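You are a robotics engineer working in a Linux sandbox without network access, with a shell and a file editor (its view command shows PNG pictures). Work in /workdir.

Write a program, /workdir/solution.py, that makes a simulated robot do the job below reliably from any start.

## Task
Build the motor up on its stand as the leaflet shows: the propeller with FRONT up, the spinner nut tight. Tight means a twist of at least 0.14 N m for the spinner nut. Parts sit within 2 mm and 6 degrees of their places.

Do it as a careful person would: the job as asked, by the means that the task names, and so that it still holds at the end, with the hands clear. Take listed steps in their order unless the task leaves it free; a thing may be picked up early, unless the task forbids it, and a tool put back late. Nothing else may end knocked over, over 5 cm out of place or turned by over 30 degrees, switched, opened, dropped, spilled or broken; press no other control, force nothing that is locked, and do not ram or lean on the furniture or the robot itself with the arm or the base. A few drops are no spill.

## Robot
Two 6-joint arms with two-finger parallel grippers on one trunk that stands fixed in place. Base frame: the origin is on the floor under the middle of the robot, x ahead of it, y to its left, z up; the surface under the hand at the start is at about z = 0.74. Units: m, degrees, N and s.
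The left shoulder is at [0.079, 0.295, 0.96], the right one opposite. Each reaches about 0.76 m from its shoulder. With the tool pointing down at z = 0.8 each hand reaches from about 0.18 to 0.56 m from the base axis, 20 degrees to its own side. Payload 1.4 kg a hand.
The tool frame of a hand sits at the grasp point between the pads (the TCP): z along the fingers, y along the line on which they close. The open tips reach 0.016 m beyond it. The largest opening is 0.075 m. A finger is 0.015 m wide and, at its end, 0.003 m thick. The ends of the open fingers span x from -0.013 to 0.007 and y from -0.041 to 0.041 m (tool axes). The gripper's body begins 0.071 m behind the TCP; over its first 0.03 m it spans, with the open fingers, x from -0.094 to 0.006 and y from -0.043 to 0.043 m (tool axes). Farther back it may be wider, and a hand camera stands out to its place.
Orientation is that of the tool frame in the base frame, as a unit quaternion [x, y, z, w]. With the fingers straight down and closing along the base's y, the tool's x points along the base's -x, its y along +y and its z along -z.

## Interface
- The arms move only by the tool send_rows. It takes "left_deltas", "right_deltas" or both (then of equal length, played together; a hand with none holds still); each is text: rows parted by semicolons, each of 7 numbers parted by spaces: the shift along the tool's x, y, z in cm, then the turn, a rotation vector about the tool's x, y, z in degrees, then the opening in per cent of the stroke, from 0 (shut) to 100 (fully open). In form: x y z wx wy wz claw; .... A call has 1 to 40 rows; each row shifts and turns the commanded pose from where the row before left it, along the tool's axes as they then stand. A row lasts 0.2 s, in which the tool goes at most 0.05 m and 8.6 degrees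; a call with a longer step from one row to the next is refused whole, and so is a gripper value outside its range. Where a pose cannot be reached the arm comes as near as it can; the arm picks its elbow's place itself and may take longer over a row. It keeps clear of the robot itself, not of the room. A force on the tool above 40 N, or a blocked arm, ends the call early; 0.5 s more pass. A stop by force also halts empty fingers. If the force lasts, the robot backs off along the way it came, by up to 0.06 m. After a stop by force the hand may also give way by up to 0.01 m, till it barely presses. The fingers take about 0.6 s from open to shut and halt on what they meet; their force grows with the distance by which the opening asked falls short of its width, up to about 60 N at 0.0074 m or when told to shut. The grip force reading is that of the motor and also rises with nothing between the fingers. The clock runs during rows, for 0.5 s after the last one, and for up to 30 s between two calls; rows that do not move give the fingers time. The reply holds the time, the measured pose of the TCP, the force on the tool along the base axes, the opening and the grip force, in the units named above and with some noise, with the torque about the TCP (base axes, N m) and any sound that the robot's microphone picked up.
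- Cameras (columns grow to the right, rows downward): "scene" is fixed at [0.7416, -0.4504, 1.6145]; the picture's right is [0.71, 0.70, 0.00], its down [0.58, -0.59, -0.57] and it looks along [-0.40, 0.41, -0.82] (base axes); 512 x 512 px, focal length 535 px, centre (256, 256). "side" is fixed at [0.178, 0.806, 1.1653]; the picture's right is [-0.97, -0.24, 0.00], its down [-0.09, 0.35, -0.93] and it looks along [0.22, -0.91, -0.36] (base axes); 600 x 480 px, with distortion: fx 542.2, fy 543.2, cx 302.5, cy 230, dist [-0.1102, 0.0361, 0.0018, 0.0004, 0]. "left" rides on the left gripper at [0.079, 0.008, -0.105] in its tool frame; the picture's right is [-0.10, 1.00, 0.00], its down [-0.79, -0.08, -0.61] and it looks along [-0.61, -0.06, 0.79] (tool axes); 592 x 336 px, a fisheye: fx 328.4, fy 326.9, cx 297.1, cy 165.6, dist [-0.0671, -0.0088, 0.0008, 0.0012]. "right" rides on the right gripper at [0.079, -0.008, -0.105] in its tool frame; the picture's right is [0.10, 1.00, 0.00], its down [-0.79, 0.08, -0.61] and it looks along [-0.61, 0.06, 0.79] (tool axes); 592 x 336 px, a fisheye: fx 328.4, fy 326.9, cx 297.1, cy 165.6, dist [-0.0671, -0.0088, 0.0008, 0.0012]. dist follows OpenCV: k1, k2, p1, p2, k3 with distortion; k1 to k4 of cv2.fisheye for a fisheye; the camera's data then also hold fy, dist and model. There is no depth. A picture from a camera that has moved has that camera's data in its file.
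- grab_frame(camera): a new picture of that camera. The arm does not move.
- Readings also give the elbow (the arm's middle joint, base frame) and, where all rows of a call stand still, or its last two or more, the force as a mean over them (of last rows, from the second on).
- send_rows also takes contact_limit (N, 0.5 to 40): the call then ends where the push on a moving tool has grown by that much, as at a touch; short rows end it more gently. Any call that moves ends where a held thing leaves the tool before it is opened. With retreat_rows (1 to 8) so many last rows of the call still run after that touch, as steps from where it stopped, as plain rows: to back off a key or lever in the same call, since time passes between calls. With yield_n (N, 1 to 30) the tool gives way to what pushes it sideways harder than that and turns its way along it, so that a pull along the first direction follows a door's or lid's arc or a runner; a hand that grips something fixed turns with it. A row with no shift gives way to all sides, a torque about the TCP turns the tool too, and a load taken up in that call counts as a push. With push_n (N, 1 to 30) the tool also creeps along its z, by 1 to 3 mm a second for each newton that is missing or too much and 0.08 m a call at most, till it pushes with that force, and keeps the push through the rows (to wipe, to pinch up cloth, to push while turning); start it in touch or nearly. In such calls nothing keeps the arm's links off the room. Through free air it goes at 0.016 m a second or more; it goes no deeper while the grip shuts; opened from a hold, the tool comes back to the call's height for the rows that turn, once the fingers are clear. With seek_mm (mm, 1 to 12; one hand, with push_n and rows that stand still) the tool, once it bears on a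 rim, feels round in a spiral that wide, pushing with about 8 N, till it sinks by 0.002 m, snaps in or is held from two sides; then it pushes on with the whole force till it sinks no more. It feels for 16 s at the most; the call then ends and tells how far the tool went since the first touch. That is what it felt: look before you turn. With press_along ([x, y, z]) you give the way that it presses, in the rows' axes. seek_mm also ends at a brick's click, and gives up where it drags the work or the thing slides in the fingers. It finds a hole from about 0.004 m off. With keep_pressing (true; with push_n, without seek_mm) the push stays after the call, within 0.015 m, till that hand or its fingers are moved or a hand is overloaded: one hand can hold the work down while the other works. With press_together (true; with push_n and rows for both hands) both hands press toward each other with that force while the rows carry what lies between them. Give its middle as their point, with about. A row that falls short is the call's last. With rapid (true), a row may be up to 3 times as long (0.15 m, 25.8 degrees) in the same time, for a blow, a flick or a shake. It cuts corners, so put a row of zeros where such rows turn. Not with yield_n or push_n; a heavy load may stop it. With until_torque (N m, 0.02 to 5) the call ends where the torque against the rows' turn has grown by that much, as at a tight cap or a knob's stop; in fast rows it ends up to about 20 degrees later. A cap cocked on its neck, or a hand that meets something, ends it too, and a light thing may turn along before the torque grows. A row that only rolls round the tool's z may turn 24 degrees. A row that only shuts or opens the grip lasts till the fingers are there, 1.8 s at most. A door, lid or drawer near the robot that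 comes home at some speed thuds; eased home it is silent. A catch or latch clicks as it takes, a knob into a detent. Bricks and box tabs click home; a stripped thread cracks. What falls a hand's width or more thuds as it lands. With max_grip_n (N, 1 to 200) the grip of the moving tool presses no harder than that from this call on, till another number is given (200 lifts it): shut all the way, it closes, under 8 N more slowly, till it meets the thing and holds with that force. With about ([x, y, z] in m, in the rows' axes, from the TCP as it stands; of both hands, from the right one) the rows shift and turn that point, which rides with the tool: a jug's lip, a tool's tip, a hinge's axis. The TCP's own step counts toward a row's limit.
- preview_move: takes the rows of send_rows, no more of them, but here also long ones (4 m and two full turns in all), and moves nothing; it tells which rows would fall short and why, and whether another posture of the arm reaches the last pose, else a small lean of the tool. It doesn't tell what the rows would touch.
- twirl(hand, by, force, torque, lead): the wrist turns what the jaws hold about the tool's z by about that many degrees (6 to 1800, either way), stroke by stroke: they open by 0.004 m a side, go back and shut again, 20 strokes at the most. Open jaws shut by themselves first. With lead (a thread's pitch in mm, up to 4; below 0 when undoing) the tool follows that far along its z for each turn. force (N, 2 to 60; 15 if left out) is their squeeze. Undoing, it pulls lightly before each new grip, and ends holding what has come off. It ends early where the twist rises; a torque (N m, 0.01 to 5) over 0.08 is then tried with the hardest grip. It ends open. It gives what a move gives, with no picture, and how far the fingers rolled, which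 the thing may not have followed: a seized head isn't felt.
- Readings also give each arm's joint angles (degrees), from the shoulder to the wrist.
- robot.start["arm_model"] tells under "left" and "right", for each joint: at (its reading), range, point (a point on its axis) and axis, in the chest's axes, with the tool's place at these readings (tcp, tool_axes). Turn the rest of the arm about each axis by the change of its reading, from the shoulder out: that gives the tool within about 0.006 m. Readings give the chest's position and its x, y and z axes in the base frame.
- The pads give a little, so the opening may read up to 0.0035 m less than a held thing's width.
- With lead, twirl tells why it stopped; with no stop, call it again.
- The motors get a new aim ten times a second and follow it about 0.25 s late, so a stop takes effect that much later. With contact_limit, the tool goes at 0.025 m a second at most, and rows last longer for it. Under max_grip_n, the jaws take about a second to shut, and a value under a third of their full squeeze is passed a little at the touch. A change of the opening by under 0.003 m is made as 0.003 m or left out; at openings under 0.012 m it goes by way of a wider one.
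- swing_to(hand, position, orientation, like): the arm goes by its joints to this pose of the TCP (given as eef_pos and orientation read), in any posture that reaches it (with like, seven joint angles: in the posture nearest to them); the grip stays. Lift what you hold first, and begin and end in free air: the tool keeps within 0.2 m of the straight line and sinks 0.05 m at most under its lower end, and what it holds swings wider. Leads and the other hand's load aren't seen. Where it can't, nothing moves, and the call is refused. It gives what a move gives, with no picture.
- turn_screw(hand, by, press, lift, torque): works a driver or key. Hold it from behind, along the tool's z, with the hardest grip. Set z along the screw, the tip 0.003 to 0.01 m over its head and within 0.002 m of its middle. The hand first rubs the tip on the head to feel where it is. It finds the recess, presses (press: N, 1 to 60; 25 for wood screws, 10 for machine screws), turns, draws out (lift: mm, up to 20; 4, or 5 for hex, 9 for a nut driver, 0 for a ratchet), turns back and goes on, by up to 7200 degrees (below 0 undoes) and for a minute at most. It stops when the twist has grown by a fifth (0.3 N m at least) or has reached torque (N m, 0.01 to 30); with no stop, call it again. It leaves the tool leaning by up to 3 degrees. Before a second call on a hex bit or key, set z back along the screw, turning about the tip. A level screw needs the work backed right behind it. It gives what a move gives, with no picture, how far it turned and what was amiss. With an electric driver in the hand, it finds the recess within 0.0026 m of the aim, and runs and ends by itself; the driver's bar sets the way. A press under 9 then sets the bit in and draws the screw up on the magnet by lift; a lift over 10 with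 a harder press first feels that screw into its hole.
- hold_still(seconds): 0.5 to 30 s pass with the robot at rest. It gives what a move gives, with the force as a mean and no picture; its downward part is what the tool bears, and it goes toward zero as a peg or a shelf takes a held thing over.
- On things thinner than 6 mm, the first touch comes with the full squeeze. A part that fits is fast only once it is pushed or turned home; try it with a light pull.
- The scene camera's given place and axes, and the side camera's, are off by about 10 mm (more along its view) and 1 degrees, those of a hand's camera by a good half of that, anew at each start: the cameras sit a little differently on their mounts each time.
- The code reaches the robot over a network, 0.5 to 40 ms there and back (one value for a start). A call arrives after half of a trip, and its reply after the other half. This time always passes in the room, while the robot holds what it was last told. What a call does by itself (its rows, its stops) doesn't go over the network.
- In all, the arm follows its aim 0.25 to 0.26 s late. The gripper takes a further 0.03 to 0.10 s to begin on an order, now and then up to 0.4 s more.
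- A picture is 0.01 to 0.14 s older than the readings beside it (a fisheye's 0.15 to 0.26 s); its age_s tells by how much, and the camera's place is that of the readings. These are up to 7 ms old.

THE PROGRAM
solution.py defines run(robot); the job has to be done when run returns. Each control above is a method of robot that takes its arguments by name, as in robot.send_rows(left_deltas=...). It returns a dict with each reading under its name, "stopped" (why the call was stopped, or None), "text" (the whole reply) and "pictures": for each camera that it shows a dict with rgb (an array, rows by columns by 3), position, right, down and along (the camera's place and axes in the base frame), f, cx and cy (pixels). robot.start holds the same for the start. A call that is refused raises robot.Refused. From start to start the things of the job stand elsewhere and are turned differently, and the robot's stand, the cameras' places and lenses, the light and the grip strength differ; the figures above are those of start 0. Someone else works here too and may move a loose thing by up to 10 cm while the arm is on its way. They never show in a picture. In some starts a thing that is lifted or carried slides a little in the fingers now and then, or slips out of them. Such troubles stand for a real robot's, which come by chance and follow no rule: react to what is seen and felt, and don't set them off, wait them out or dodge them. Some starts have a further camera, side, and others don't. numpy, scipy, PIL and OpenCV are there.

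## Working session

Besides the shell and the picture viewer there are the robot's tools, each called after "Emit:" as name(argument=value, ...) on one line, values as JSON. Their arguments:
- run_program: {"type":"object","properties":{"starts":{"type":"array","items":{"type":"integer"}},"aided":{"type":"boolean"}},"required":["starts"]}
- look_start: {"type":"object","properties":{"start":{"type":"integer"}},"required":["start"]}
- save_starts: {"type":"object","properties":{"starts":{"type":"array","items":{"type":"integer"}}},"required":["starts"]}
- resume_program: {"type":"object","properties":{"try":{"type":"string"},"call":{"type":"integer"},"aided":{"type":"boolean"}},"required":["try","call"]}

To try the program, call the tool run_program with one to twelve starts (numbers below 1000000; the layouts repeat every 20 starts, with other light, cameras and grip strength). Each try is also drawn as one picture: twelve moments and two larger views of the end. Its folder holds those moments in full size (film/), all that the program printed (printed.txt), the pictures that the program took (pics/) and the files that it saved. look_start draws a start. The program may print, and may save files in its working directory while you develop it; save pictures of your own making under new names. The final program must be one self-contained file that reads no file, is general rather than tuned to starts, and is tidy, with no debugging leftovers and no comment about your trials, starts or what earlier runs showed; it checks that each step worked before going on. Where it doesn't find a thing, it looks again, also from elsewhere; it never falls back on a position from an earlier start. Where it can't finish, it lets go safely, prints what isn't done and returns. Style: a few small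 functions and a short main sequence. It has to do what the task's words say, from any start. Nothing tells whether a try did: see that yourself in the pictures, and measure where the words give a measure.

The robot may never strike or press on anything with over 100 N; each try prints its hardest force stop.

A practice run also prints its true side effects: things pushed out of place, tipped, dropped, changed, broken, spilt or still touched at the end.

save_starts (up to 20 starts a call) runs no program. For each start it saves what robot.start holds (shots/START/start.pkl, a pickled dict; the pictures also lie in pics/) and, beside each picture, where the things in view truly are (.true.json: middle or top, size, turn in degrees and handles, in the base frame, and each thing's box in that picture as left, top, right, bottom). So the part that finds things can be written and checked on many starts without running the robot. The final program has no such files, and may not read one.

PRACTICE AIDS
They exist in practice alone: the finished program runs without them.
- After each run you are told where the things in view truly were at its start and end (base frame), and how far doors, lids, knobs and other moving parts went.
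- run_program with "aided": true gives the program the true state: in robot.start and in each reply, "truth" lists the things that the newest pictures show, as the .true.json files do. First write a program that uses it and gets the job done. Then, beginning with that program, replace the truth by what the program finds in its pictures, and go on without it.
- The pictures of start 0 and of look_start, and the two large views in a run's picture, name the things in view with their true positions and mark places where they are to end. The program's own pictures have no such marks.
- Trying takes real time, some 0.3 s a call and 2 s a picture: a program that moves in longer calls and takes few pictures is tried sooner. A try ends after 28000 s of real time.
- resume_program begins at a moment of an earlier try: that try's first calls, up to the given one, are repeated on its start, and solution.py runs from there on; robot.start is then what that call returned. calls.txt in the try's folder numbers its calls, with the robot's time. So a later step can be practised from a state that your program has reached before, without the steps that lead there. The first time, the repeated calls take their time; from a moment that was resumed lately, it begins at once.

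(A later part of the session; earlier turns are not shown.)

View /workdir/view/a.png

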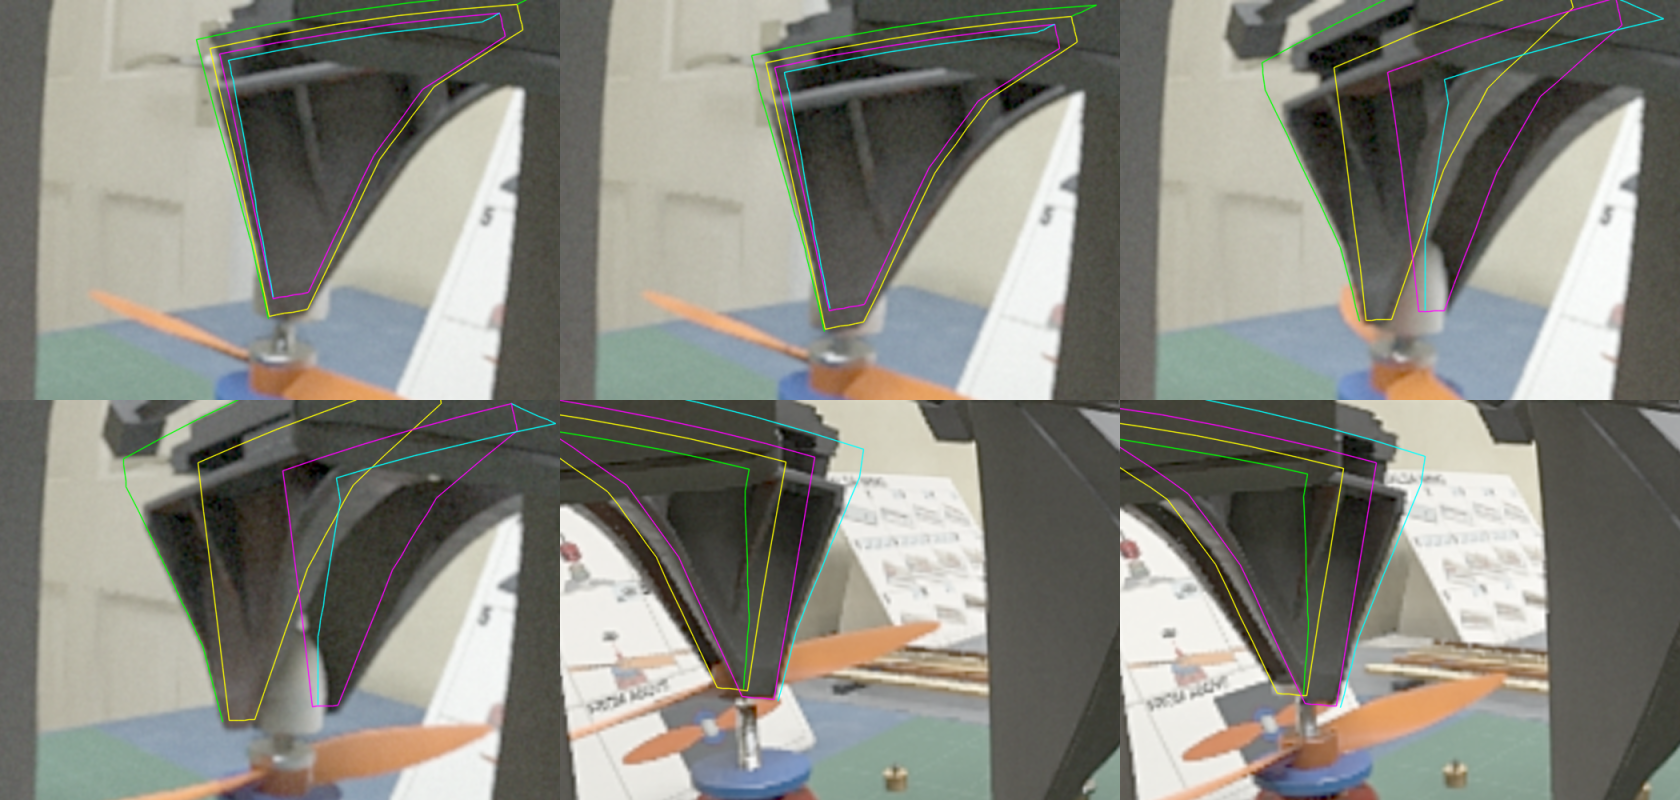

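View /workdir/view/b.png

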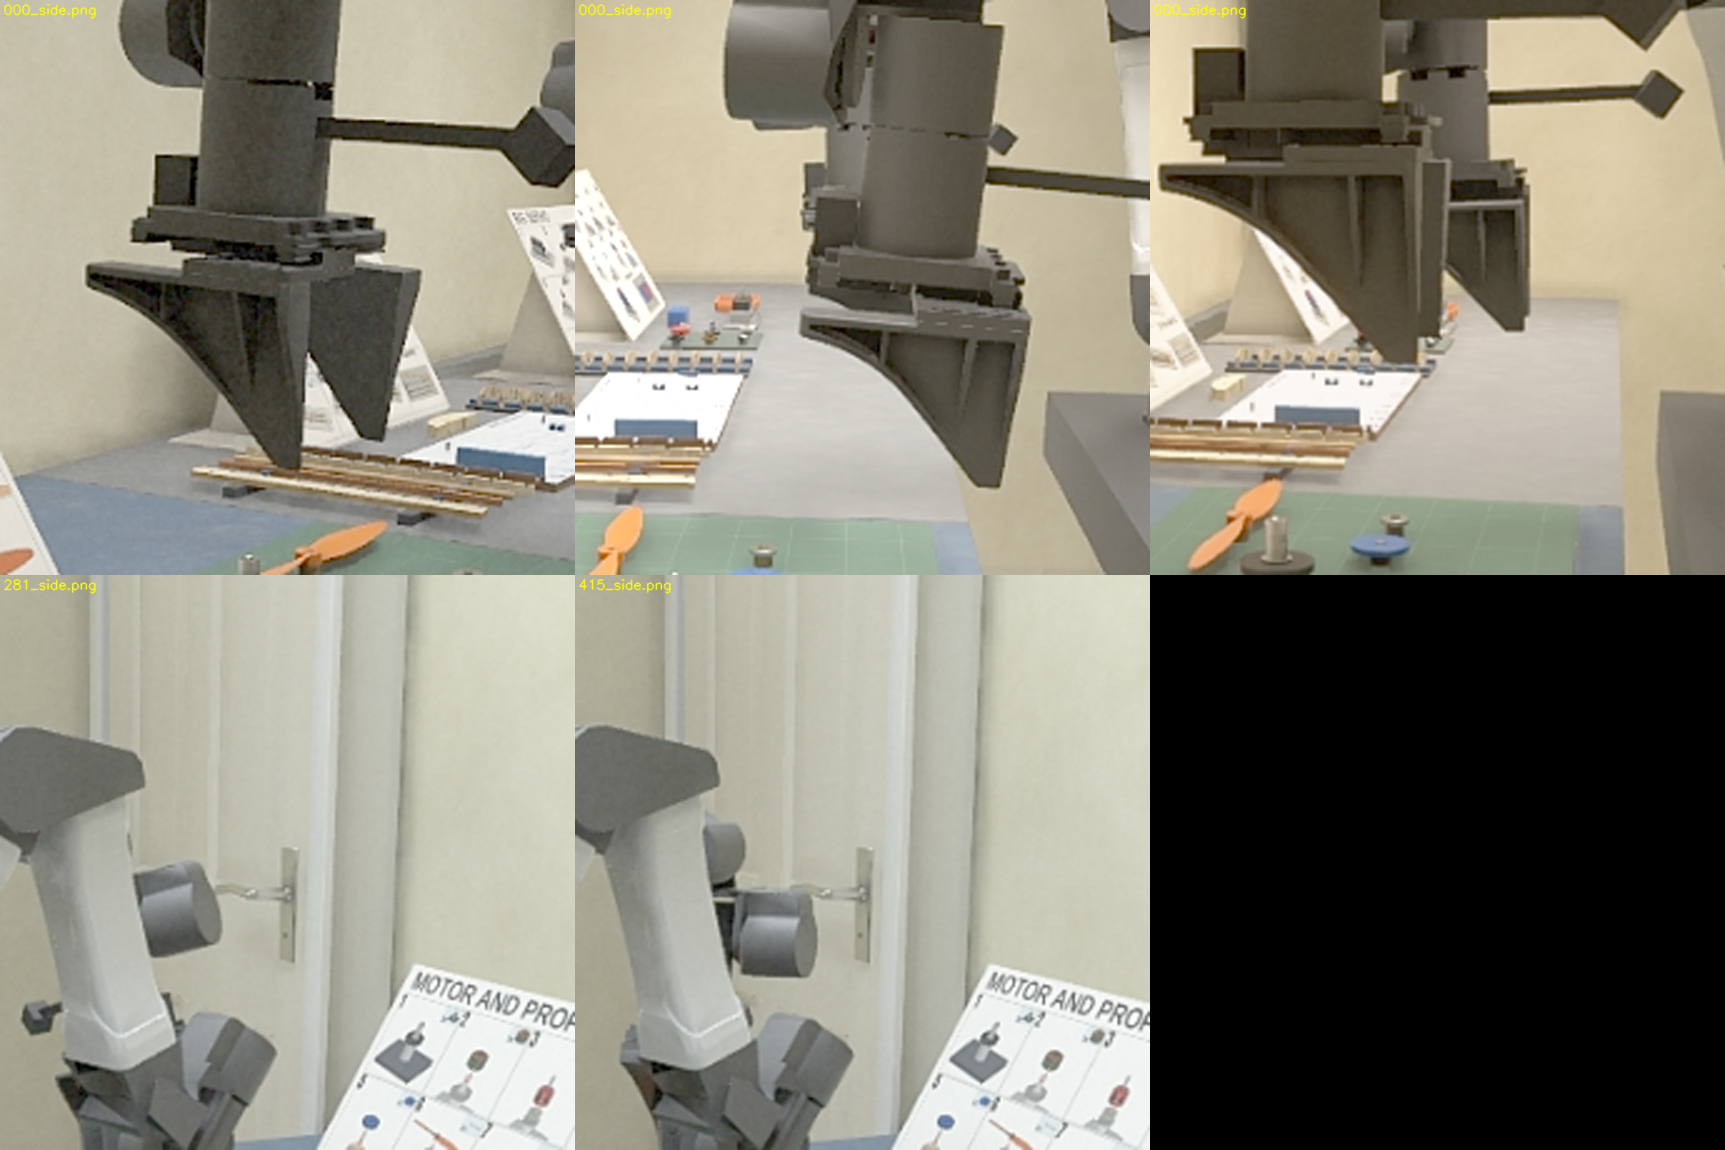

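```bash
cd /workdir && ls && ls src dev runs && cat dev/build.sh && cat src/a_vision.py
```

```text
__pycache__
dev
pics
runs
shots
solution.py
src
start0
view
dev:
base0.py
base1.py
build.sh
cam0.py
dbg.py
fing.py
fit0.py
fits.py
grid0.py
kin0.py
mont.py
plot.py
prof.py
prof2.py
reach.py
startposes.pkl
t1.py
t2.py
t3.py
t4.py
v4.pkl

runs:
002_start12
003_start0
004_start4
005_start4
005_start5
006_start4
007_start4
007_start5
008_start4
008_start5
009_start4
009_start5
010_start0
010_start4
011_start4
012_start4
013_start4
014_start4
015_start4
016_start4

src:
a_vision.py
b_arm.py
debug.py
x1.py
x2.py
x3.py
x4.py
x5.py
x6.py
x7.py
#!/bin/sh
cd /workdir/src && cat a_vision.py debug.py b_arm.py "$@" > ../solution.py && python3 -m py_compile ../solution.py
"""Builds the motor up on its stand: stator, bell, drive hub, backplate, propeller, washer, nut.

All places are in the board's frame: z = 0 on its top, x and y along its printed grid. The grid
tells the true pose of a hand camera in each picture, which corrects the arm's own readings.
Lengths are in metres; poses are 4 x 4 matrices.
"""
from dataclasses import dataclass
from functools import cached_property

import cv2
import numpy as np
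from scipy import ndimage
from scipy.spatial.transform import Rotation

MM = 0.001
GRID = 0.05
BOARD_HEIGHT = 0.752
UP = np.array([0.0, 0.0, 1.0])


# ---------------------------------------------------------------- the parts

@dataclass(frozen=True)
class Shape:
    """A round thing. Its pieces, bottom first, are convex stacks of (radius, height) rings in mm."""
    name: str
    colour: str
    pieces: tuple
    marks: tuple = ()     # rings that show on top faces
    rest: float = 0.0     # height of its foot where it is laid out

    @property
    def radius(self):
        return max(r for r, _ in self.pieces[0]) * MM

    @property
    def height(self):
        return self.pieces[0][-1][1] * MM


SHAFT = ((3.9, 30), (3.9, 66.2), (3.3, 67))
STAND = Shape('stand', 'black', (((25, 50), (25, 56)), ((10, 58),), ((7, 58), (7, 82.7), (6, 84))),
              ((3, 83.6),))
STATOR = Shape('stator', 'copper', (((20.1, 2), (20.1, 20), (17.5, 21.7)),), ((11, 22), (7.2, 21.6)))
BELL = Shape('bell', 'red', (((25, 0), (25, 27.5), (22.6, 30)), SHAFT), ((22.6, 30),))
HUB = Shape('drive hub', 'yellow', (((13, 0), (13, 7.8)),), ((12.8, 8), (4.4, 7.8)), 0.012)
BACKPLATE = Shape('backplate', 'blue', (((23, 0), (23, 4.8)),), ((22.8, 5), (4.4, 4.8)), 0.012)
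PROPELLER = Shape('propeller', 'orange', (((11.1, 0), (11.1, 10.5)),), ((11, 10.5), (4.2, 10.5)), 0.012)
WASHER = Shape('washer', 'metal', (((12, 0), (12, 3.8)),), ((11.9, 3.9), (4.5, 3.9)), 0.012)
NUT = Shape('spinner nut', 'metal',
            (((12.6, 0), (12.8, 12), (11.8, 21), (9.9, 27), (7.6, 31), (4.6, 34), (1.8, 35.4)),))


# ---------------------------------------------------------------- geometry

def unit(v):
    return v / (np.linalg.norm(v, axis=-1, keepdims=True) + 1e-12)


def pose(position=(0, 0, 0), turn=(0, 0, 0)):
    """A pose from a position and a rotation vector or matrix."""
    result = np.eye(4)
    result[:3, :3] = turn if np.ndim(turn) == 2 else Rotation.from_rotvec(turn).as_matrix()
    result[:3, 3] = position
    return result


def inverse(a):
    return pose(-a[:3, 3] @ a[:3, :3], a[:3, :3].T)


def apply(a, points):
    return np.asarray(points) @ a[:3, :3].T + a[:3, 3]


def moved(a, shift=(0, 0, 0), turn=(0, 0, 0), about=None):
    """The pose turned about a point (its own origin if none is given), then shifted."""
    about = a[:3, 3] if about is None else np.asarray(about)
    return pose(about + shift, turn) @ pose(-about) @ a


def difference(a, b):
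    """The shift and the rotation vector that take pose b to pose a."""
    return np.r_[a[:3, 3] - b[:3, 3], Rotation.from_matrix(a[:3, :3] @ b[:3, :3].T).as_rotvec()]


def maximise(score, spread, rounds=10, count=250):
    """Cross-entropy search around zero; score(candidates, fine) rates many candidates at once."""
    rng = np.random.default_rng(0)
    mean, cov = np.zeros(len(spread)), np.eye(len(spread))
    for step in range(rounds):
        tried = rng.multivariate_normal(mean, cov, count * (4 if step == 0 else 1))
        best = tried[np.argsort(-score(tried * spread, step >= rounds // 3))[:count // 10]]
        mean, cov = best.mean(0), 1.4 * np.cov(best.T) + 0.03 * cov
    return mean * spread


def displaced(points, moves, about):
    """The points under each of many moves (shift, rotation vector) about one point."""
    turns = Rotation.from_rotvec(moves[:, 3:]).as_matrix()
    return (points - about) @ turns.transpose(0, 2, 1) + (about + moves[:, :3])[:, None]


# ---------------------------------------------------------------- pictures

def sample(image, pixels):
    pixels = pixels.astype(np.float32)
    return cv2.remap(image, pixels[..., 0], pixels[..., 1], cv2.INTER_CUBIC)


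def ramp(value, low, high):
    return np.clip((value - low) / (high - low), 0, 1)


class View:
    """A picture of a hand's fisheye camera, with that camera's pose."""

    def __init__(self, picture):
        self.rgb = picture['rgb'].astype(np.float32)
        axes = np.column_stack([picture['right'], picture['down'], picture['along']])
        self.pose = pose(picture['position'], Rotation.from_matrix(axes).as_matrix())
        self.focal = np.array([picture['f'], picture.get('fy', picture['f'])])
        self.centre = np.array([picture['cx'], picture['cy']])
        self.lens = np.r_[np.asarray(picture['dist'])[::-1], 1.0]
        self.grippers = []    # (tool pose, opening) of the hands that may hide things
        self.on_grid = False

    def project(self, points):
        local = (points - self.pose[:3, 3]) @ self.pose[:3, :3]
        off_axis = np.hypot(local[..., 0], local[..., 1]) + 1e-12
        angle = np.minimum(np.arctan2(off_axis, local[..., 2]), 1.5)
        scale = angle * np.polyval(self.lens, angle ** 2) / off_axis
        return local[..., :2] * scale[..., None] * self.focal + self.centre

    def rays(self, pixels):
        """Unit directions in the camera's axes."""
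        flat = (pixels - self.centre) / self.focal
        angle = bent = np.linalg.norm(flat, axis=-1, keepdims=True)
        for _ in range(8):
            angle = bent / np.polyval(self.lens, angle ** 2)
        return np.concatenate([unit(flat) * np.sin(angle), np.cos(angle)], -1)

    def shows(self, points):
        """Which points lie in the picture and not behind a gripper."""
        pixels = self.project(points)
        seen = np.all((pixels > 3) & (pixels < np.array(self.rgb.shape[1::-1]) - 4), axis=-1)
        sight = points[:, None] + unit(self.pose[:3, 3] - points)[:, None] * (
            np.linalg.norm(self.pose[:3, 3] - points, axis=1)[:, None] * np.linspace(0, 0.95, 120) ** 2)[..., None]
        for tool, opening in self.grippers:
            seen &= ~in_gripper(apply(inverse(tool), sight), opening).any(1)
        return seen

    @cached_property
    def tints(self):
        """Logarithms of red, of blue over green and of brightness, all relative to the board's."""
        r, g, b = np.log(cv2.GaussianBlur(self.rgb, (0, 0), 1.2) + 4).transpose(2, 0, 1)
        board = (2 * g - r - b > 0.25) & (g > r) & (g > b) & (g > 3.6)
        return [t - np.median(t[board] if board.any() else t) for t in (r - g, b - g, g)]

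    @cached_property
    def colours(self):
        """For each colour, how much each pixel has it (0 to 1)."""
        red, blue, light = self.tints
        grey = ramp(red + blue, 0.08, 0.25) * ramp(red, 0.75, 0.55) * ramp(blue - red, 0.2, 0.08)
        warm = ramp(red, 0.55, 0.75) * ramp(red, 1.6, 1.35) * ramp(blue, 0.1, -0.1)
        return {
            'green': ramp(np.hypot(red, blue), 0.22, 0.12) * ramp(light, -1.0, -0.7),
            'black': grey * ramp(light, 0.35, 0.1),
            'metal': grey * ramp(light, -0.45, -0.15),
            'red': ramp(red, 0.8, 1.1) * ramp(blue, -0.35, -0.15),
            'orange': warm,
            'copper': warm,
            'yellow': ramp(red, 0.15, 0.3) * ramp(red, 0.8, 0.65) * ramp(blue, -0.25, -0.45),
            'blue': ramp(blue, 0.38, 0.52) * ramp(red, 0.4, 0.25),
        }

    @cached_property
    def edges(self):
        """Coarse and fine maps of edge strength, as vectors at twice the edge normal's angle."""
        gx, gy = (ndimage.gaussian_filter(self.rgb, (0.9, 0.9, 0), order=o) for o in ((0, 1, 0), (1, 0, 0)))
        doubled = np.dstack([(gx * gx - gy * gy).sum(2), (2 * gx * gy).sum(2)])
        strength = np.sqrt(np.linalg.norm(doubled, axis=2))
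        around = cv2.GaussianBlur(strength, (0, 0), 4) + 1.5 * np.median(strength)
        fine = unit(doubled) * np.sqrt(strength / around)[..., None] / 1.5
        return cv2.GaussianBlur(fine, (0, 0), 1.5), fine


def in_gripper(points, opening):
    """Which points (tool axes) lie in a finger or the gripper's body, with a little margin."""
    x, y, back = points[..., 0], np.abs(points[..., 1]) - opening / 2, 0.017 - points[..., 2]
    finger = (back > 0) & (x > -0.008 - 0.72 * back) & (y > -0.0005) & (y < 0.004 + 0.1 * back + 4 * back ** 2)
    body = (back > 0.078) & (x > -0.12)
    return (finger | body) & (x < 0.008) & (y < 0.026) & (back < 0.25)


# ---------------------------------------------------------------- the camera on its mount

FINGER_OUTLINE = np.array([(-37.8, 0, -29), (-6.2, 0, 16), (6.9, 0, 16), (6.9, 2.7, 16),
                           (6.7, 7.3, -9.7), (6.7, 13.5, -25)]) * MM


def find_mount(view, nominal, opening):
    """The camera's true pose in the tool's frame, from the outline of the dark fingers."""
    view.pose = nominal
    points, ahead = [], []
    for side in (-1, 1):
        corners = (FINGER_OUTLINE + [0, opening / 2, 0]) * [1, side, 1]
        for a, b, count in zip(corners, corners[1:], (16, 6, 4, 10, 10)):
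            points += [a + (b - a) * (i + 0.5) / count for i in range(count)]
            ahead += [unit(b - a) * side * 1e-4] * count
    points = np.array(points)
    normals = unit(view.project(points + ahead) - view.project(points))[:, ::-1] * [1, -1]
    slopes = [np.dstack([ndimage.gaussian_filter(view.rgb[..., 1], blur, order=o) for o in ((0, 1), (1, 0))])
              for blur in (2.5, 0.9)]
    slopes = [s / np.sqrt(np.linalg.norm(s, axis=2, keepdims=True) + 0.5) for s in slopes]

    def score(moves, fine):
        pixels = view.project(displaced(points, moves, np.zeros(3)))
        return (sample(slopes[fine], pixels) * normals).sum(-1).mean(1) - 100 * (moves[:, 3:] ** 2).sum(1)

    move = maximise(score, np.array([8, 5, 8, 5, 5, 5]) * 1e-3, rounds=14, count=1000)
    return inverse(pose(move[:3], move[3:])) @ nominal


# ---------------------------------------------------------------- the camera over the grid

def grid_points(view):
    """Pixels on the board's thin bright lines, their normals and their weights."""
    grey = np.log(view.rgb @ np.float32([0.3, 0.55, 0.15]) + 8)
    gx, gy, gxx, gyy, gxy = (ndimage.gaussian_filter(grey, 1.2, order=o)
                             for o in ((0, 1), (1, 0), (0, 2), (2, 0), (1, 1)))
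    split = np.hypot((gxx - gyy) / 2, gxy)
    bend = split - (gxx + gyy) / 2
    angle = 0.5 * np.arctan2(-2 * gxy, gyy - gxx)
    normal = np.dstack([np.cos(angle), np.sin(angle)])
    to_crest = normal * ((gx * normal[..., 0] + gy * normal[..., 1]) / np.maximum(bend, 1e-9))[..., None]
    board = ndimage.binary_erosion(view.colours['green'] > 0.3, iterations=4)
    noise = np.median(split[board]) if board.any() else 1.0
    crest = board & (np.abs(to_crest).max(2) <= 0.5) & (bend > 4 * noise) & (split > 1.8 * noise)
    return np.argwhere(crest)[:, ::-1] + to_crest[crest], normal[crest], np.minimum(bend[crest] / noise / 10, 1)


def on_board(camera, rays):
    """Where rays (camera axes) meet the board's plane."""
    world = rays @ camera[:3, :3].T
    return camera[:2, 3] - world[:, :2] * camera[2, 3] / np.minimum(world[:, 2:], -1e-3)


def search_grid(camera, rays, across, pivot):
    """A rough camera pose from one that is some degrees off: the one that makes the lines most regular."""
    def waves(moves):
        turns = Rotation.from_rotvec(moves[:, :3]).as_matrix()
        eye = pivot + turns @ (camera[:3, 3] - pivot) + moves[:, 3:] * UP
        world = rays @ (turns @ camera[:3, :3]).transpose(0, 2, 1)
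        place = eye[:, across] - world[:, np.arange(len(rays)), across] * eye[:, 2:] / np.minimum(world[..., 2], -1e-3)
        return np.exp(2j * np.pi * place / GRID) @ np.eye(2)[across]

    move = maximise(lambda moves, _: np.abs(waves(moves)).sum(1), np.array([0.05, 0.05, 0.05, 0.008]), 6, 1000)
    shift = -np.angle(waves(move[None])[0]) * GRID / (2 * np.pi)
    return moved(camera, np.r_[shift, move[3]], move[:3], pivot)


def fit_grid(view, pivot, rough):
    """Corrects view.pose by the grid. Returns how sure that is (an information matrix), or None."""
    pixels, normals, weights = grid_points(view)
    rays = view.rays(pixels)
    places = on_board(view.pose, rays)
    along = np.abs(unit(on_board(view.pose, view.rays(pixels + normals[:, ::-1] * [1, -1])) - places))
    across = along.argmin(1)
    pixel_size = np.abs(on_board(view.pose, view.rays(pixels + normals)) - places)[np.arange(len(rays)), across]
    usable = (along.min(1) < 0.42) & (pixel_size < 0.003) & (pixel_size > 1e-5)
    if usable.sum() < 150:
        return None
    rays, across, pixel_size, weights = (a[usable] for a in (rays, across, pixel_size, weights))
    some = slice(None, None, len(rays) // 400 + 1)
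    camera = search_grid(view.pose, rays[some], across[some], pivot) if rough else view.pose

    def misses(move):
        place = on_board(moved(camera, move[:3], move[3:], pivot), rays)[np.arange(len(rays)), across]
        return ((place + GRID / 2) % GRID - GRID / 2) / pixel_size

    move = np.zeros(6)
    for width in (20, 16, 12, 9, 6, 4, 3, 2, 1.5, 1.5, 1.5):
        miss = misses(move)
        slope = np.column_stack([misses(move + step) - miss for step in np.eye(6) * 1e-6]) / 1e-6
        weight = weights * ramp((miss / width) ** 2, 1, 0) ** 2 * (np.abs(slope).max(1) < 1e5)
        information = slope.T @ (slope * weight[:, None])
        move -= np.linalg.solve(information + 1e4 * width * np.eye(6), slope.T @ (weight * miss))
    hits = np.abs(misses(move)) < 1
    view.stats = (len(hits), round(hits.mean(), 2), np.bincount(across[hits], minlength=2))  #DBG
    if hits.mean() < 0.55 or np.bincount(across[hits], minlength=2).min() < 30:
        return None
    view.pose, view.on_grid = moved(camera, move[:3], move[3:], pivot), True
    return information


# ---------------------------------------------------------------- parts in pictures

def ring(radius, height, count=72):
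    angle = np.linspace(0, 2 * np.pi, count, endpoint=False)
    return np.column_stack([radius * np.cos(angle), radius * np.sin(angle), np.full(count, height)]) * MM


def resampled(loop, spacing):
    """Evenly spaced points along a closed loop."""
    loop = np.vstack([loop, loop[:1]])
    length = np.r_[0, np.cumsum(np.linalg.norm(np.diff(loop, axis=0), axis=1))]
    at = np.linspace(0, length[-1], max(12, int(length[-1] / spacing)), endpoint=False)
    return np.column_stack([np.interp(at, length, column) for column in loop.T])


class Outline:
    """The edges that a shape at about a given pose shows in a view."""

    def __init__(self, shape, view, where, spacing=1.2 * MM):
        self.shape, self.view, self.about = shape, view, apply(where, UP * shape.height / 2)
        loops, hulls = [], []
        for piece in shape.pieces:
            points = apply(where, np.vstack([ring(*r) for r in piece]))
            pixels = view.project(points).astype(np.float32)
            order = cv2.convexHull(pixels, returnPoints=False)[:, 0]
            loops.append((points[order], piece[-1][1]))
            hulls.append((pixels[order], piece[-1][1]))
        loops += [(apply(where, ring(*mark)), mark[1]) for mark in shape.marks]
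        rows = []
        for index, (loop, top) in enumerate(loops):
            points = resampled(loop, spacing)
            pixels = view.project(points)
            normals = unit(np.roll(pixels, -1, 0) - np.roll(pixels, 1, 0))[:, ::-1] * [1, -1]
            free = [all(cv2.pointPolygonTest(hull, tuple(p), False) < 0 for hull, high in hulls if high > top + 1)
                    for p in pixels]
            rows.append(np.column_stack([points, normals, np.full(len(points), index)])[free])
        rows = np.vstack(rows)
        seen = view.shows(rows[:, :3])
        self.share = seen.mean()
        self.points, self.normals, self.rim = rows[seen, :3], rows[seen, 3:5], rows[seen, 5] == 0

    def rate(self, moves, fine):
        """For each move, how well the edges fit and how well the colour does."""
        pixels = self.view.project(displaced(np.vstack([self.points, self.about]), moves, self.about))
        pixels, middle = pixels[:, :-1], pixels[:, -1:]
        nx, ny = self.normals.T
        edge = (sample(self.view.edges[fine], pixels) * np.column_stack([nx * nx - ny * ny, 2 * nx * ny])).sum(-1)
        colour, rim = self.view.colours[self.shape.colour], pixels[:, self.rim]
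        middle = rim.mean(1, keepdims=True)
        inside = sum(sample(colour, middle + (rim - middle) * k).mean(1) for k in (0.5, 0.8)) / 2
        outside = sample(colour, middle + (rim - middle) * 1.25).mean(1)
        return edge.mean(1), inside - (outside if self.shape is not STAND else 0.3)


def outlines(shape, views, where, **options):
    found = [Outline(shape, view, where, **options) for view in views]
    return [o for o in found if o.share > 0.3 and o.rim.sum() > 5]


def rating(seen, moves, fine, colour_weight):
    rates = [o.rate(moves, fine) for o in seen]
    return np.average([edge + colour_weight * colour for edge, colour in rates], 0, [o.share for o in seen])


def refine(shape, views, where, spread):
    """The best pose near the given one, and its (edge, colour) fit.

    spread: how far off the given one may be, in mm sideways, mm in height and degrees of tilt.
    """
    side, up, tilt = spread[0] * MM, spread[1] * MM, np.radians(spread[2])
    spread = np.array([side, side, up, tilt, tilt, 0])
    for limit in (np.inf, 1):
        seen = outlines(shape, views, where)
        if not seen:
            return where, np.zeros(2)
        move = maximise(lambda moves, fine: rating(seen, moves, fine or limit == 1, 0.1 if fine else 0.6),
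                        np.minimum(spread, limit * np.array([MM, MM, MM, 0.03, 0.03, 1])))
        where = moved(where, move[:3], move[3:], seen[0].about)
    return where, np.average([o.rate(move[None], True) for o in seen], 0, [o.share for o in seen])[:, 0]


def candidates(shape, views, centre, reach):
    """Upright poses within reach of a centre at which the shape may stand, best first."""
    tile = 0.03
    steps = np.arange(-tile / 2, tile / 2, 2 * MM)
    moves = np.array([(x, y, 0, 0, 0, 0) for x in steps for y in steps])
    found = []
    for x, y in np.ndindex(*(2 * np.ceil(np.array(reach) / tile).astype(int) + 1)):
        place = np.r_[centre[:2] + (np.array([x, y]) - np.ceil(np.array(reach) / tile)) * tile, shape.rest]
        tops = (place + UP * 0.7 * shape.height + moves[:, :3])[None]
        if max(sample(v.colours[shape.colour], v.project(tops)).mean() for v in views) > 0.03:
            seen = outlines(shape, views, pose(place), spacing=3 * MM)
            if seen:
                rates = rating(seen, moves, False, 0.6) * min(1.0, 0.5 + 0.3 * sum(o.share for o in seen))
                found.append((rates.max(), pose(place + moves[rates.argmax(), :3])))
    return [where for _, where in sorted(found, key=lambda f: -f[0])]
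```

```bash
cd /workdir && cat src/debug.py src/b_arm.py
```

```text
import pickle, time, sys  #DBG
np.set_printoptions(precision=2, suppress=True, linewidth=200)  #DBG
KEPT, TRUTH, LOGF, FITS = [], {}, [], []  #DBG
def log(*a):  #DBG
    if not LOGF: LOGF.append(open('log.txt', 'w'))  #DBG
    print(*[round(float(x), 3) if isinstance(x, (float, np.floating)) else x for x in a], file=LOGF[0], flush=True)  #DBG
def mmdeg(d): return np.r_[d[:3] * 1e3, np.degrees(d[3:])]  #DBG
def note_truth(r):  #DBG
    for t in r.get('truth', []): TRUTH[t['name']] = t  #DBG
def keep(view, arm):  #DBG
    view.index = len(KEPT); log('  view', view.index)  #DBG
    KEPT.append(dict(rgb=view.rgb.astype(np.uint8), pose=view.pose, focal=view.focal, centre=view.centre, lens=view.lens, grippers=view.grippers, on_grid=view.on_grid, side=arm.side, mount=arm.mount, motors=arm.joints, truth=dict(TRUTH), t=arm.reply['t']))  #DBG
def log_move(arm, n, options):  #DBG
    r, s = arm.reply, arm.side  #DBG
    extra = [l for l in r['text'].split('\n') if not l.startswith(('t:', 'left_', 'right_', 'chest', 'left joints', 'right joints'))]  #DBG
    log('  t', r['t'], s[0], n, sys._getframe(2).f_code.co_name, options or '', 'at', arm.tool[:3, 3] * 1e3, 'err', mmdeg(difference(arm.tool, arm.tool_at(arm.aim))), 'F', r.get(s + '_mean force', r[s + '_wrist_force']), 'M', r[s + '_ft_torque'], 'w', arm.width * 1e3, r[s + '_finger_force'], extra or '')  #DBG
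def log_fit(tag, shape, views, where, fit):  #DBG
    FITS.append((tag, shape.name, [v.index for v in views], where, fit))  #DBG
    log(' FIT', tag, shape.name, [v.index for v in views], where[:3, 3] * 1e3, 'tilt', np.degrees(where[:2, 2]), 'fit', fit)  #DBG
def dump():  #DBG
    pickle.dump((KEPT, FITS), open('views.pkl', 'wb'))  #DBG


# ---------------------------------------------------------------- the arms

JOINTS = [0, 1, 3, 4, 5, 6]
FRICTION = np.radians([0.3, 0.75, 0.55, 0.42, 0.42, 0.38])    # how far each joint trails its aim
PLAY = np.radians([0.2, 0.08, 0.08, 0.08, 0.1, 0.1])          # and how far it may stand from its reading
LEAST_ELBOW = np.radians(32)
STROKE = 0.075


class Trouble(Exception):
    """A step did not work."""


class Kinematics:
    def __init__(self, model, chest):
        self.home = np.radians(model['at'])[JOINTS]
        self.limits = np.radians(np.array(model['range'])[JOINTS] + [3, -3])
        self.limits[2, 0] = LEAST_ELBOW
        self.points = np.array(model['point'])[JOINTS] + chest
        self.axes = unit(np.array(model['axis'])[JOINTS])
        self.tool = pose(model['tcp'] + chest, Rotation.from_matrix(np.transpose(model['tool_axes'])).as_matrix())

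    def forward(self, joints):
        """The tool's pose and its Jacobian."""
        chain, axes, points = np.eye(4), [], []
        turns = Rotation.from_rotvec(self.axes * (joints - self.home)[:, None]).as_matrix()
        for turn, axis, point in zip(turns, self.axes, self.points):
            axes.append(chain[:3, :3] @ axis)
            points.append(apply(chain, point))
            chain = chain @ pose(point - turn @ point, turn)
        tool = chain @ self.tool
        return tool, np.hstack([np.cross(axes, tool[:3, 3] - points), axes]).T

    def solve(self, target, joints):
        """The joints that come nearest to a pose, and whether they reach it."""
        weights = np.array([1, 1, 1, 0.15, 0.15, 0.15])
        for _ in range(40):
            tool, jacobian = self.forward(joints)
            miss, jacobian = difference(target, tool) * weights, jacobian * weights[:, None]
            if np.abs(miss).max() < 1e-5:
                return joints, True
            pull = jacobian.T @ miss
            jacobian = jacobian * np.where(pull > 0, joints < self.limits[:, 1], joints > self.limits[:, 0])
            step = np.linalg.solve(jacobian.T @ jacobian + 1e-5 * np.eye(6), jacobian.T @ miss)
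            joints = np.clip(joints + step / max(1, np.abs(step).max() / 0.3), *self.limits.T)
        return joints, False


class Arm:
    """One arm, moved in the board's frame. Each picture of the grid improves its calibration."""

    def __init__(self, robot, side):
        self.robot, self.side = robot, side
        self.chain = Kinematics(robot.start['arm_model'][side], np.array(robot.start['chest position']))
        self.base, self.offsets = pose(-UP * BOARD_HEIGHT), np.zeros(6)
        self.doubt = np.diag(np.r_[[0.03] * 6, 0.03, 0.03, 0.005, [0.01] * 3] ** 2)
        self.heading, self.opening = np.zeros(6), STROKE
        self.read(robot.start)
        self.aim = self.joints
        self.commanded = self.chain.forward(self.joints)[0]
        view = View(robot.start['pictures'][side])
        self.mount = find_mount(view, inverse(self.commanded) @ view.pose, self.width)
        self.calibrate(view)

    def read(self, reply):
        self.reply, self.width = reply, reply[f'{self.side}_gripper_width']
        joints = np.radians(reply[f'{self.side}_joint angles'])[JOINTS]
        tool, jacobian = self.chain.forward(joints)
        self.joints = joints + np.linalg.pinv(jacobian[:3]) @ (reply[f'{self.side}_eef_pos'] - tool[:3, 3])

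    def tool_at(self, joints):
        return self.base @ self.chain.forward(joints + self.offsets)[0]

    @property
    def tool(self):
        return self.tool_at(self.joints)

    def joints_for(self, target, near):
        self.chain.limits += self.offsets[:, None]
        joints, reached = self.chain.solve(inverse(self.base) @ target, near + self.offsets)
        self.chain.limits -= self.offsets[:, None]
        return joints - self.offsets, reached

    def reaches(self, *targets):
        return all(self.joints_for(target, self.chain.home)[1] for target in targets)

    @property
    def shoulder(self):
        return apply(self.base, self.chain.points[0])

    def bearing(self, point):
        x, y = (point - self.shoulder)[:2]
        return np.degrees(np.arctan2(y, x))

    def calibrate(self, view):
        """Places a picture by the grid and lets a Kalman filter learn the arm's errors from it."""
        tool = self.tool
        lever = np.cross(np.eye(3), tool[:3, 3] - self.shoulder).T
        slope = np.hstack([self.chain.forward(self.joints + self.offsets)[1],
                           np.block([[np.eye(3), lever], [np.zeros((3, 3)), np.eye(3)]])])
        expected = slope @ self.doubt @ slope.T
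        view.pose = tool @ self.mount
        information = fit_grid(view, tool[:3, 3], rough=np.trace(expected[3:, 3:]) > 0.02 ** 2)
        if information is not None:
            miss = difference(view.pose @ inverse(self.mount), tool)
            noise = 4 * np.linalg.inv(information) + np.diag(np.r_[[1e-4] * 3, [1e-3] * 3] ** 2)
            gain = self.doubt @ slope.T @ np.linalg.inv(expected + noise)
            change = gain @ miss
            self.doubt = self.doubt - gain @ slope @ self.doubt
            self.offsets = self.offsets + change[:6]
            self.base = moved(self.base, change[6:9], change[9:], self.shoulder)
            log('  grid', self.side, view.stats[:2], 'miss', mmdeg(miss), 'sd', np.sqrt(np.diag(noise))[:3] * 1e3)  #DBG
        else:  #DBG
            log('  NO GRID', self.side, getattr(view, 'stats', None))  #DBG
        view.pose = self.tool @ self.mount
        view.grippers = [(self.tool, self.width)]
        keep(view, self)  #DBG
        return view

    def look(self):
        reply = self.robot.grab_frame(camera=self.side)
        note_truth(reply)  #DBG
        return self.calibrate(View(reply['pictures'][self.side]))

    def send(self, commands, **options):
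        """Sends joint positions as rows and waits for the arm to come to rest."""
        rows = []
        for joints in [*commands, commands[-1], commands[-1]]:
            step = difference(inverse(self.commanded) @ self.chain.forward(joints)[0], np.eye(4))
            shift, turn = np.round(step[:3] * 100, 2), np.round(np.degrees(step[3:]), 1)
            self.commanded = self.commanded @ pose(shift / 100, np.radians(turn))
            rows.append(' '.join(f'{v:.2f}' for v in (*shift, *turn, 100 * self.opening / STROKE)))
        self.doubt[:6, :6] += np.diag(PLAY ** 2)
        for first in range(0, len(rows), 40):
            self.read(self.robot.send_rows(**{f'{self.side}_deltas': '; '.join(rows[first:first + 40])}, **options))
            log_move(self, len(rows), options)  #DBG
            if self.reply['stopped']:
                self.aim, self.heading = self.joints, np.zeros(6)
                self.catch_up(1)
                raise Trouble(self.reply['stopped'])

    def catch_up(self, share):
        """In free air: lets the next move make up for a share of what the last one missed."""
        self.commanded = self.chain.forward(self.aim + self.heading * FRICTION + share * (self.joints - self.aim))[0]

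    def line(self, targets, speed):
        """Joint positions, one a row, along straight lines through the poses."""
        path = [self.aim]
        for target in targets:
            start = self.tool_at(path[-1])
            way = difference(target, start)
            count = int(max(np.linalg.norm(way[:3]) / (0.2 * speed), np.linalg.norm(way[3:]) / 0.1)) + 1
            for share in np.arange(1, count + 1) / count:
                path.append(self.joints_for(moved(start, way[:3] * share, way[3:] * share), path[-1])[0])
        return path[1:]

    def move(self, *targets, speed=0.15, **options):
        """Goes along straight lines, each joint's aim leading it by its friction."""
        commands = []
        for joints in self.line(targets, speed):
            self.heading = np.clip(self.heading + 6 * (joints - self.aim) / FRICTION, -1, 1)
            self.aim = joints
            commands.append(joints + self.heading * FRICTION)
        self.send(commands, **options)

    def wiggle(self, target, speed=0.05, size=2.3):
        """Goes a short way while shaking the joints less and less, which frees them of their friction."""
        path = self.line([target], speed)
        sizes = np.r_[[size] * len(path), np.linspace(size, 0.8, 7), 0]
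        swings = sizes * (-1) ** np.arange(len(sizes))[::-1]
        self.aim, self.heading = path[-1], np.zeros(6)
        self.send(np.array(path + path[-1:] * 8) + np.outer(swings, FRICTION * [1, -1, 1, -1, 1, 1]))

    def settle(self, target):
        self.wiggle(target)
        self.catch_up(np.clip(np.linalg.norm(difference(self.tool, target)[:3]) / (3 * MM), 0.3, 1))

    def grip(self, opening, **options):
        self.opening = min(opening, STROKE)
        self.send([self.aim + self.heading * FRICTION], **options)
```

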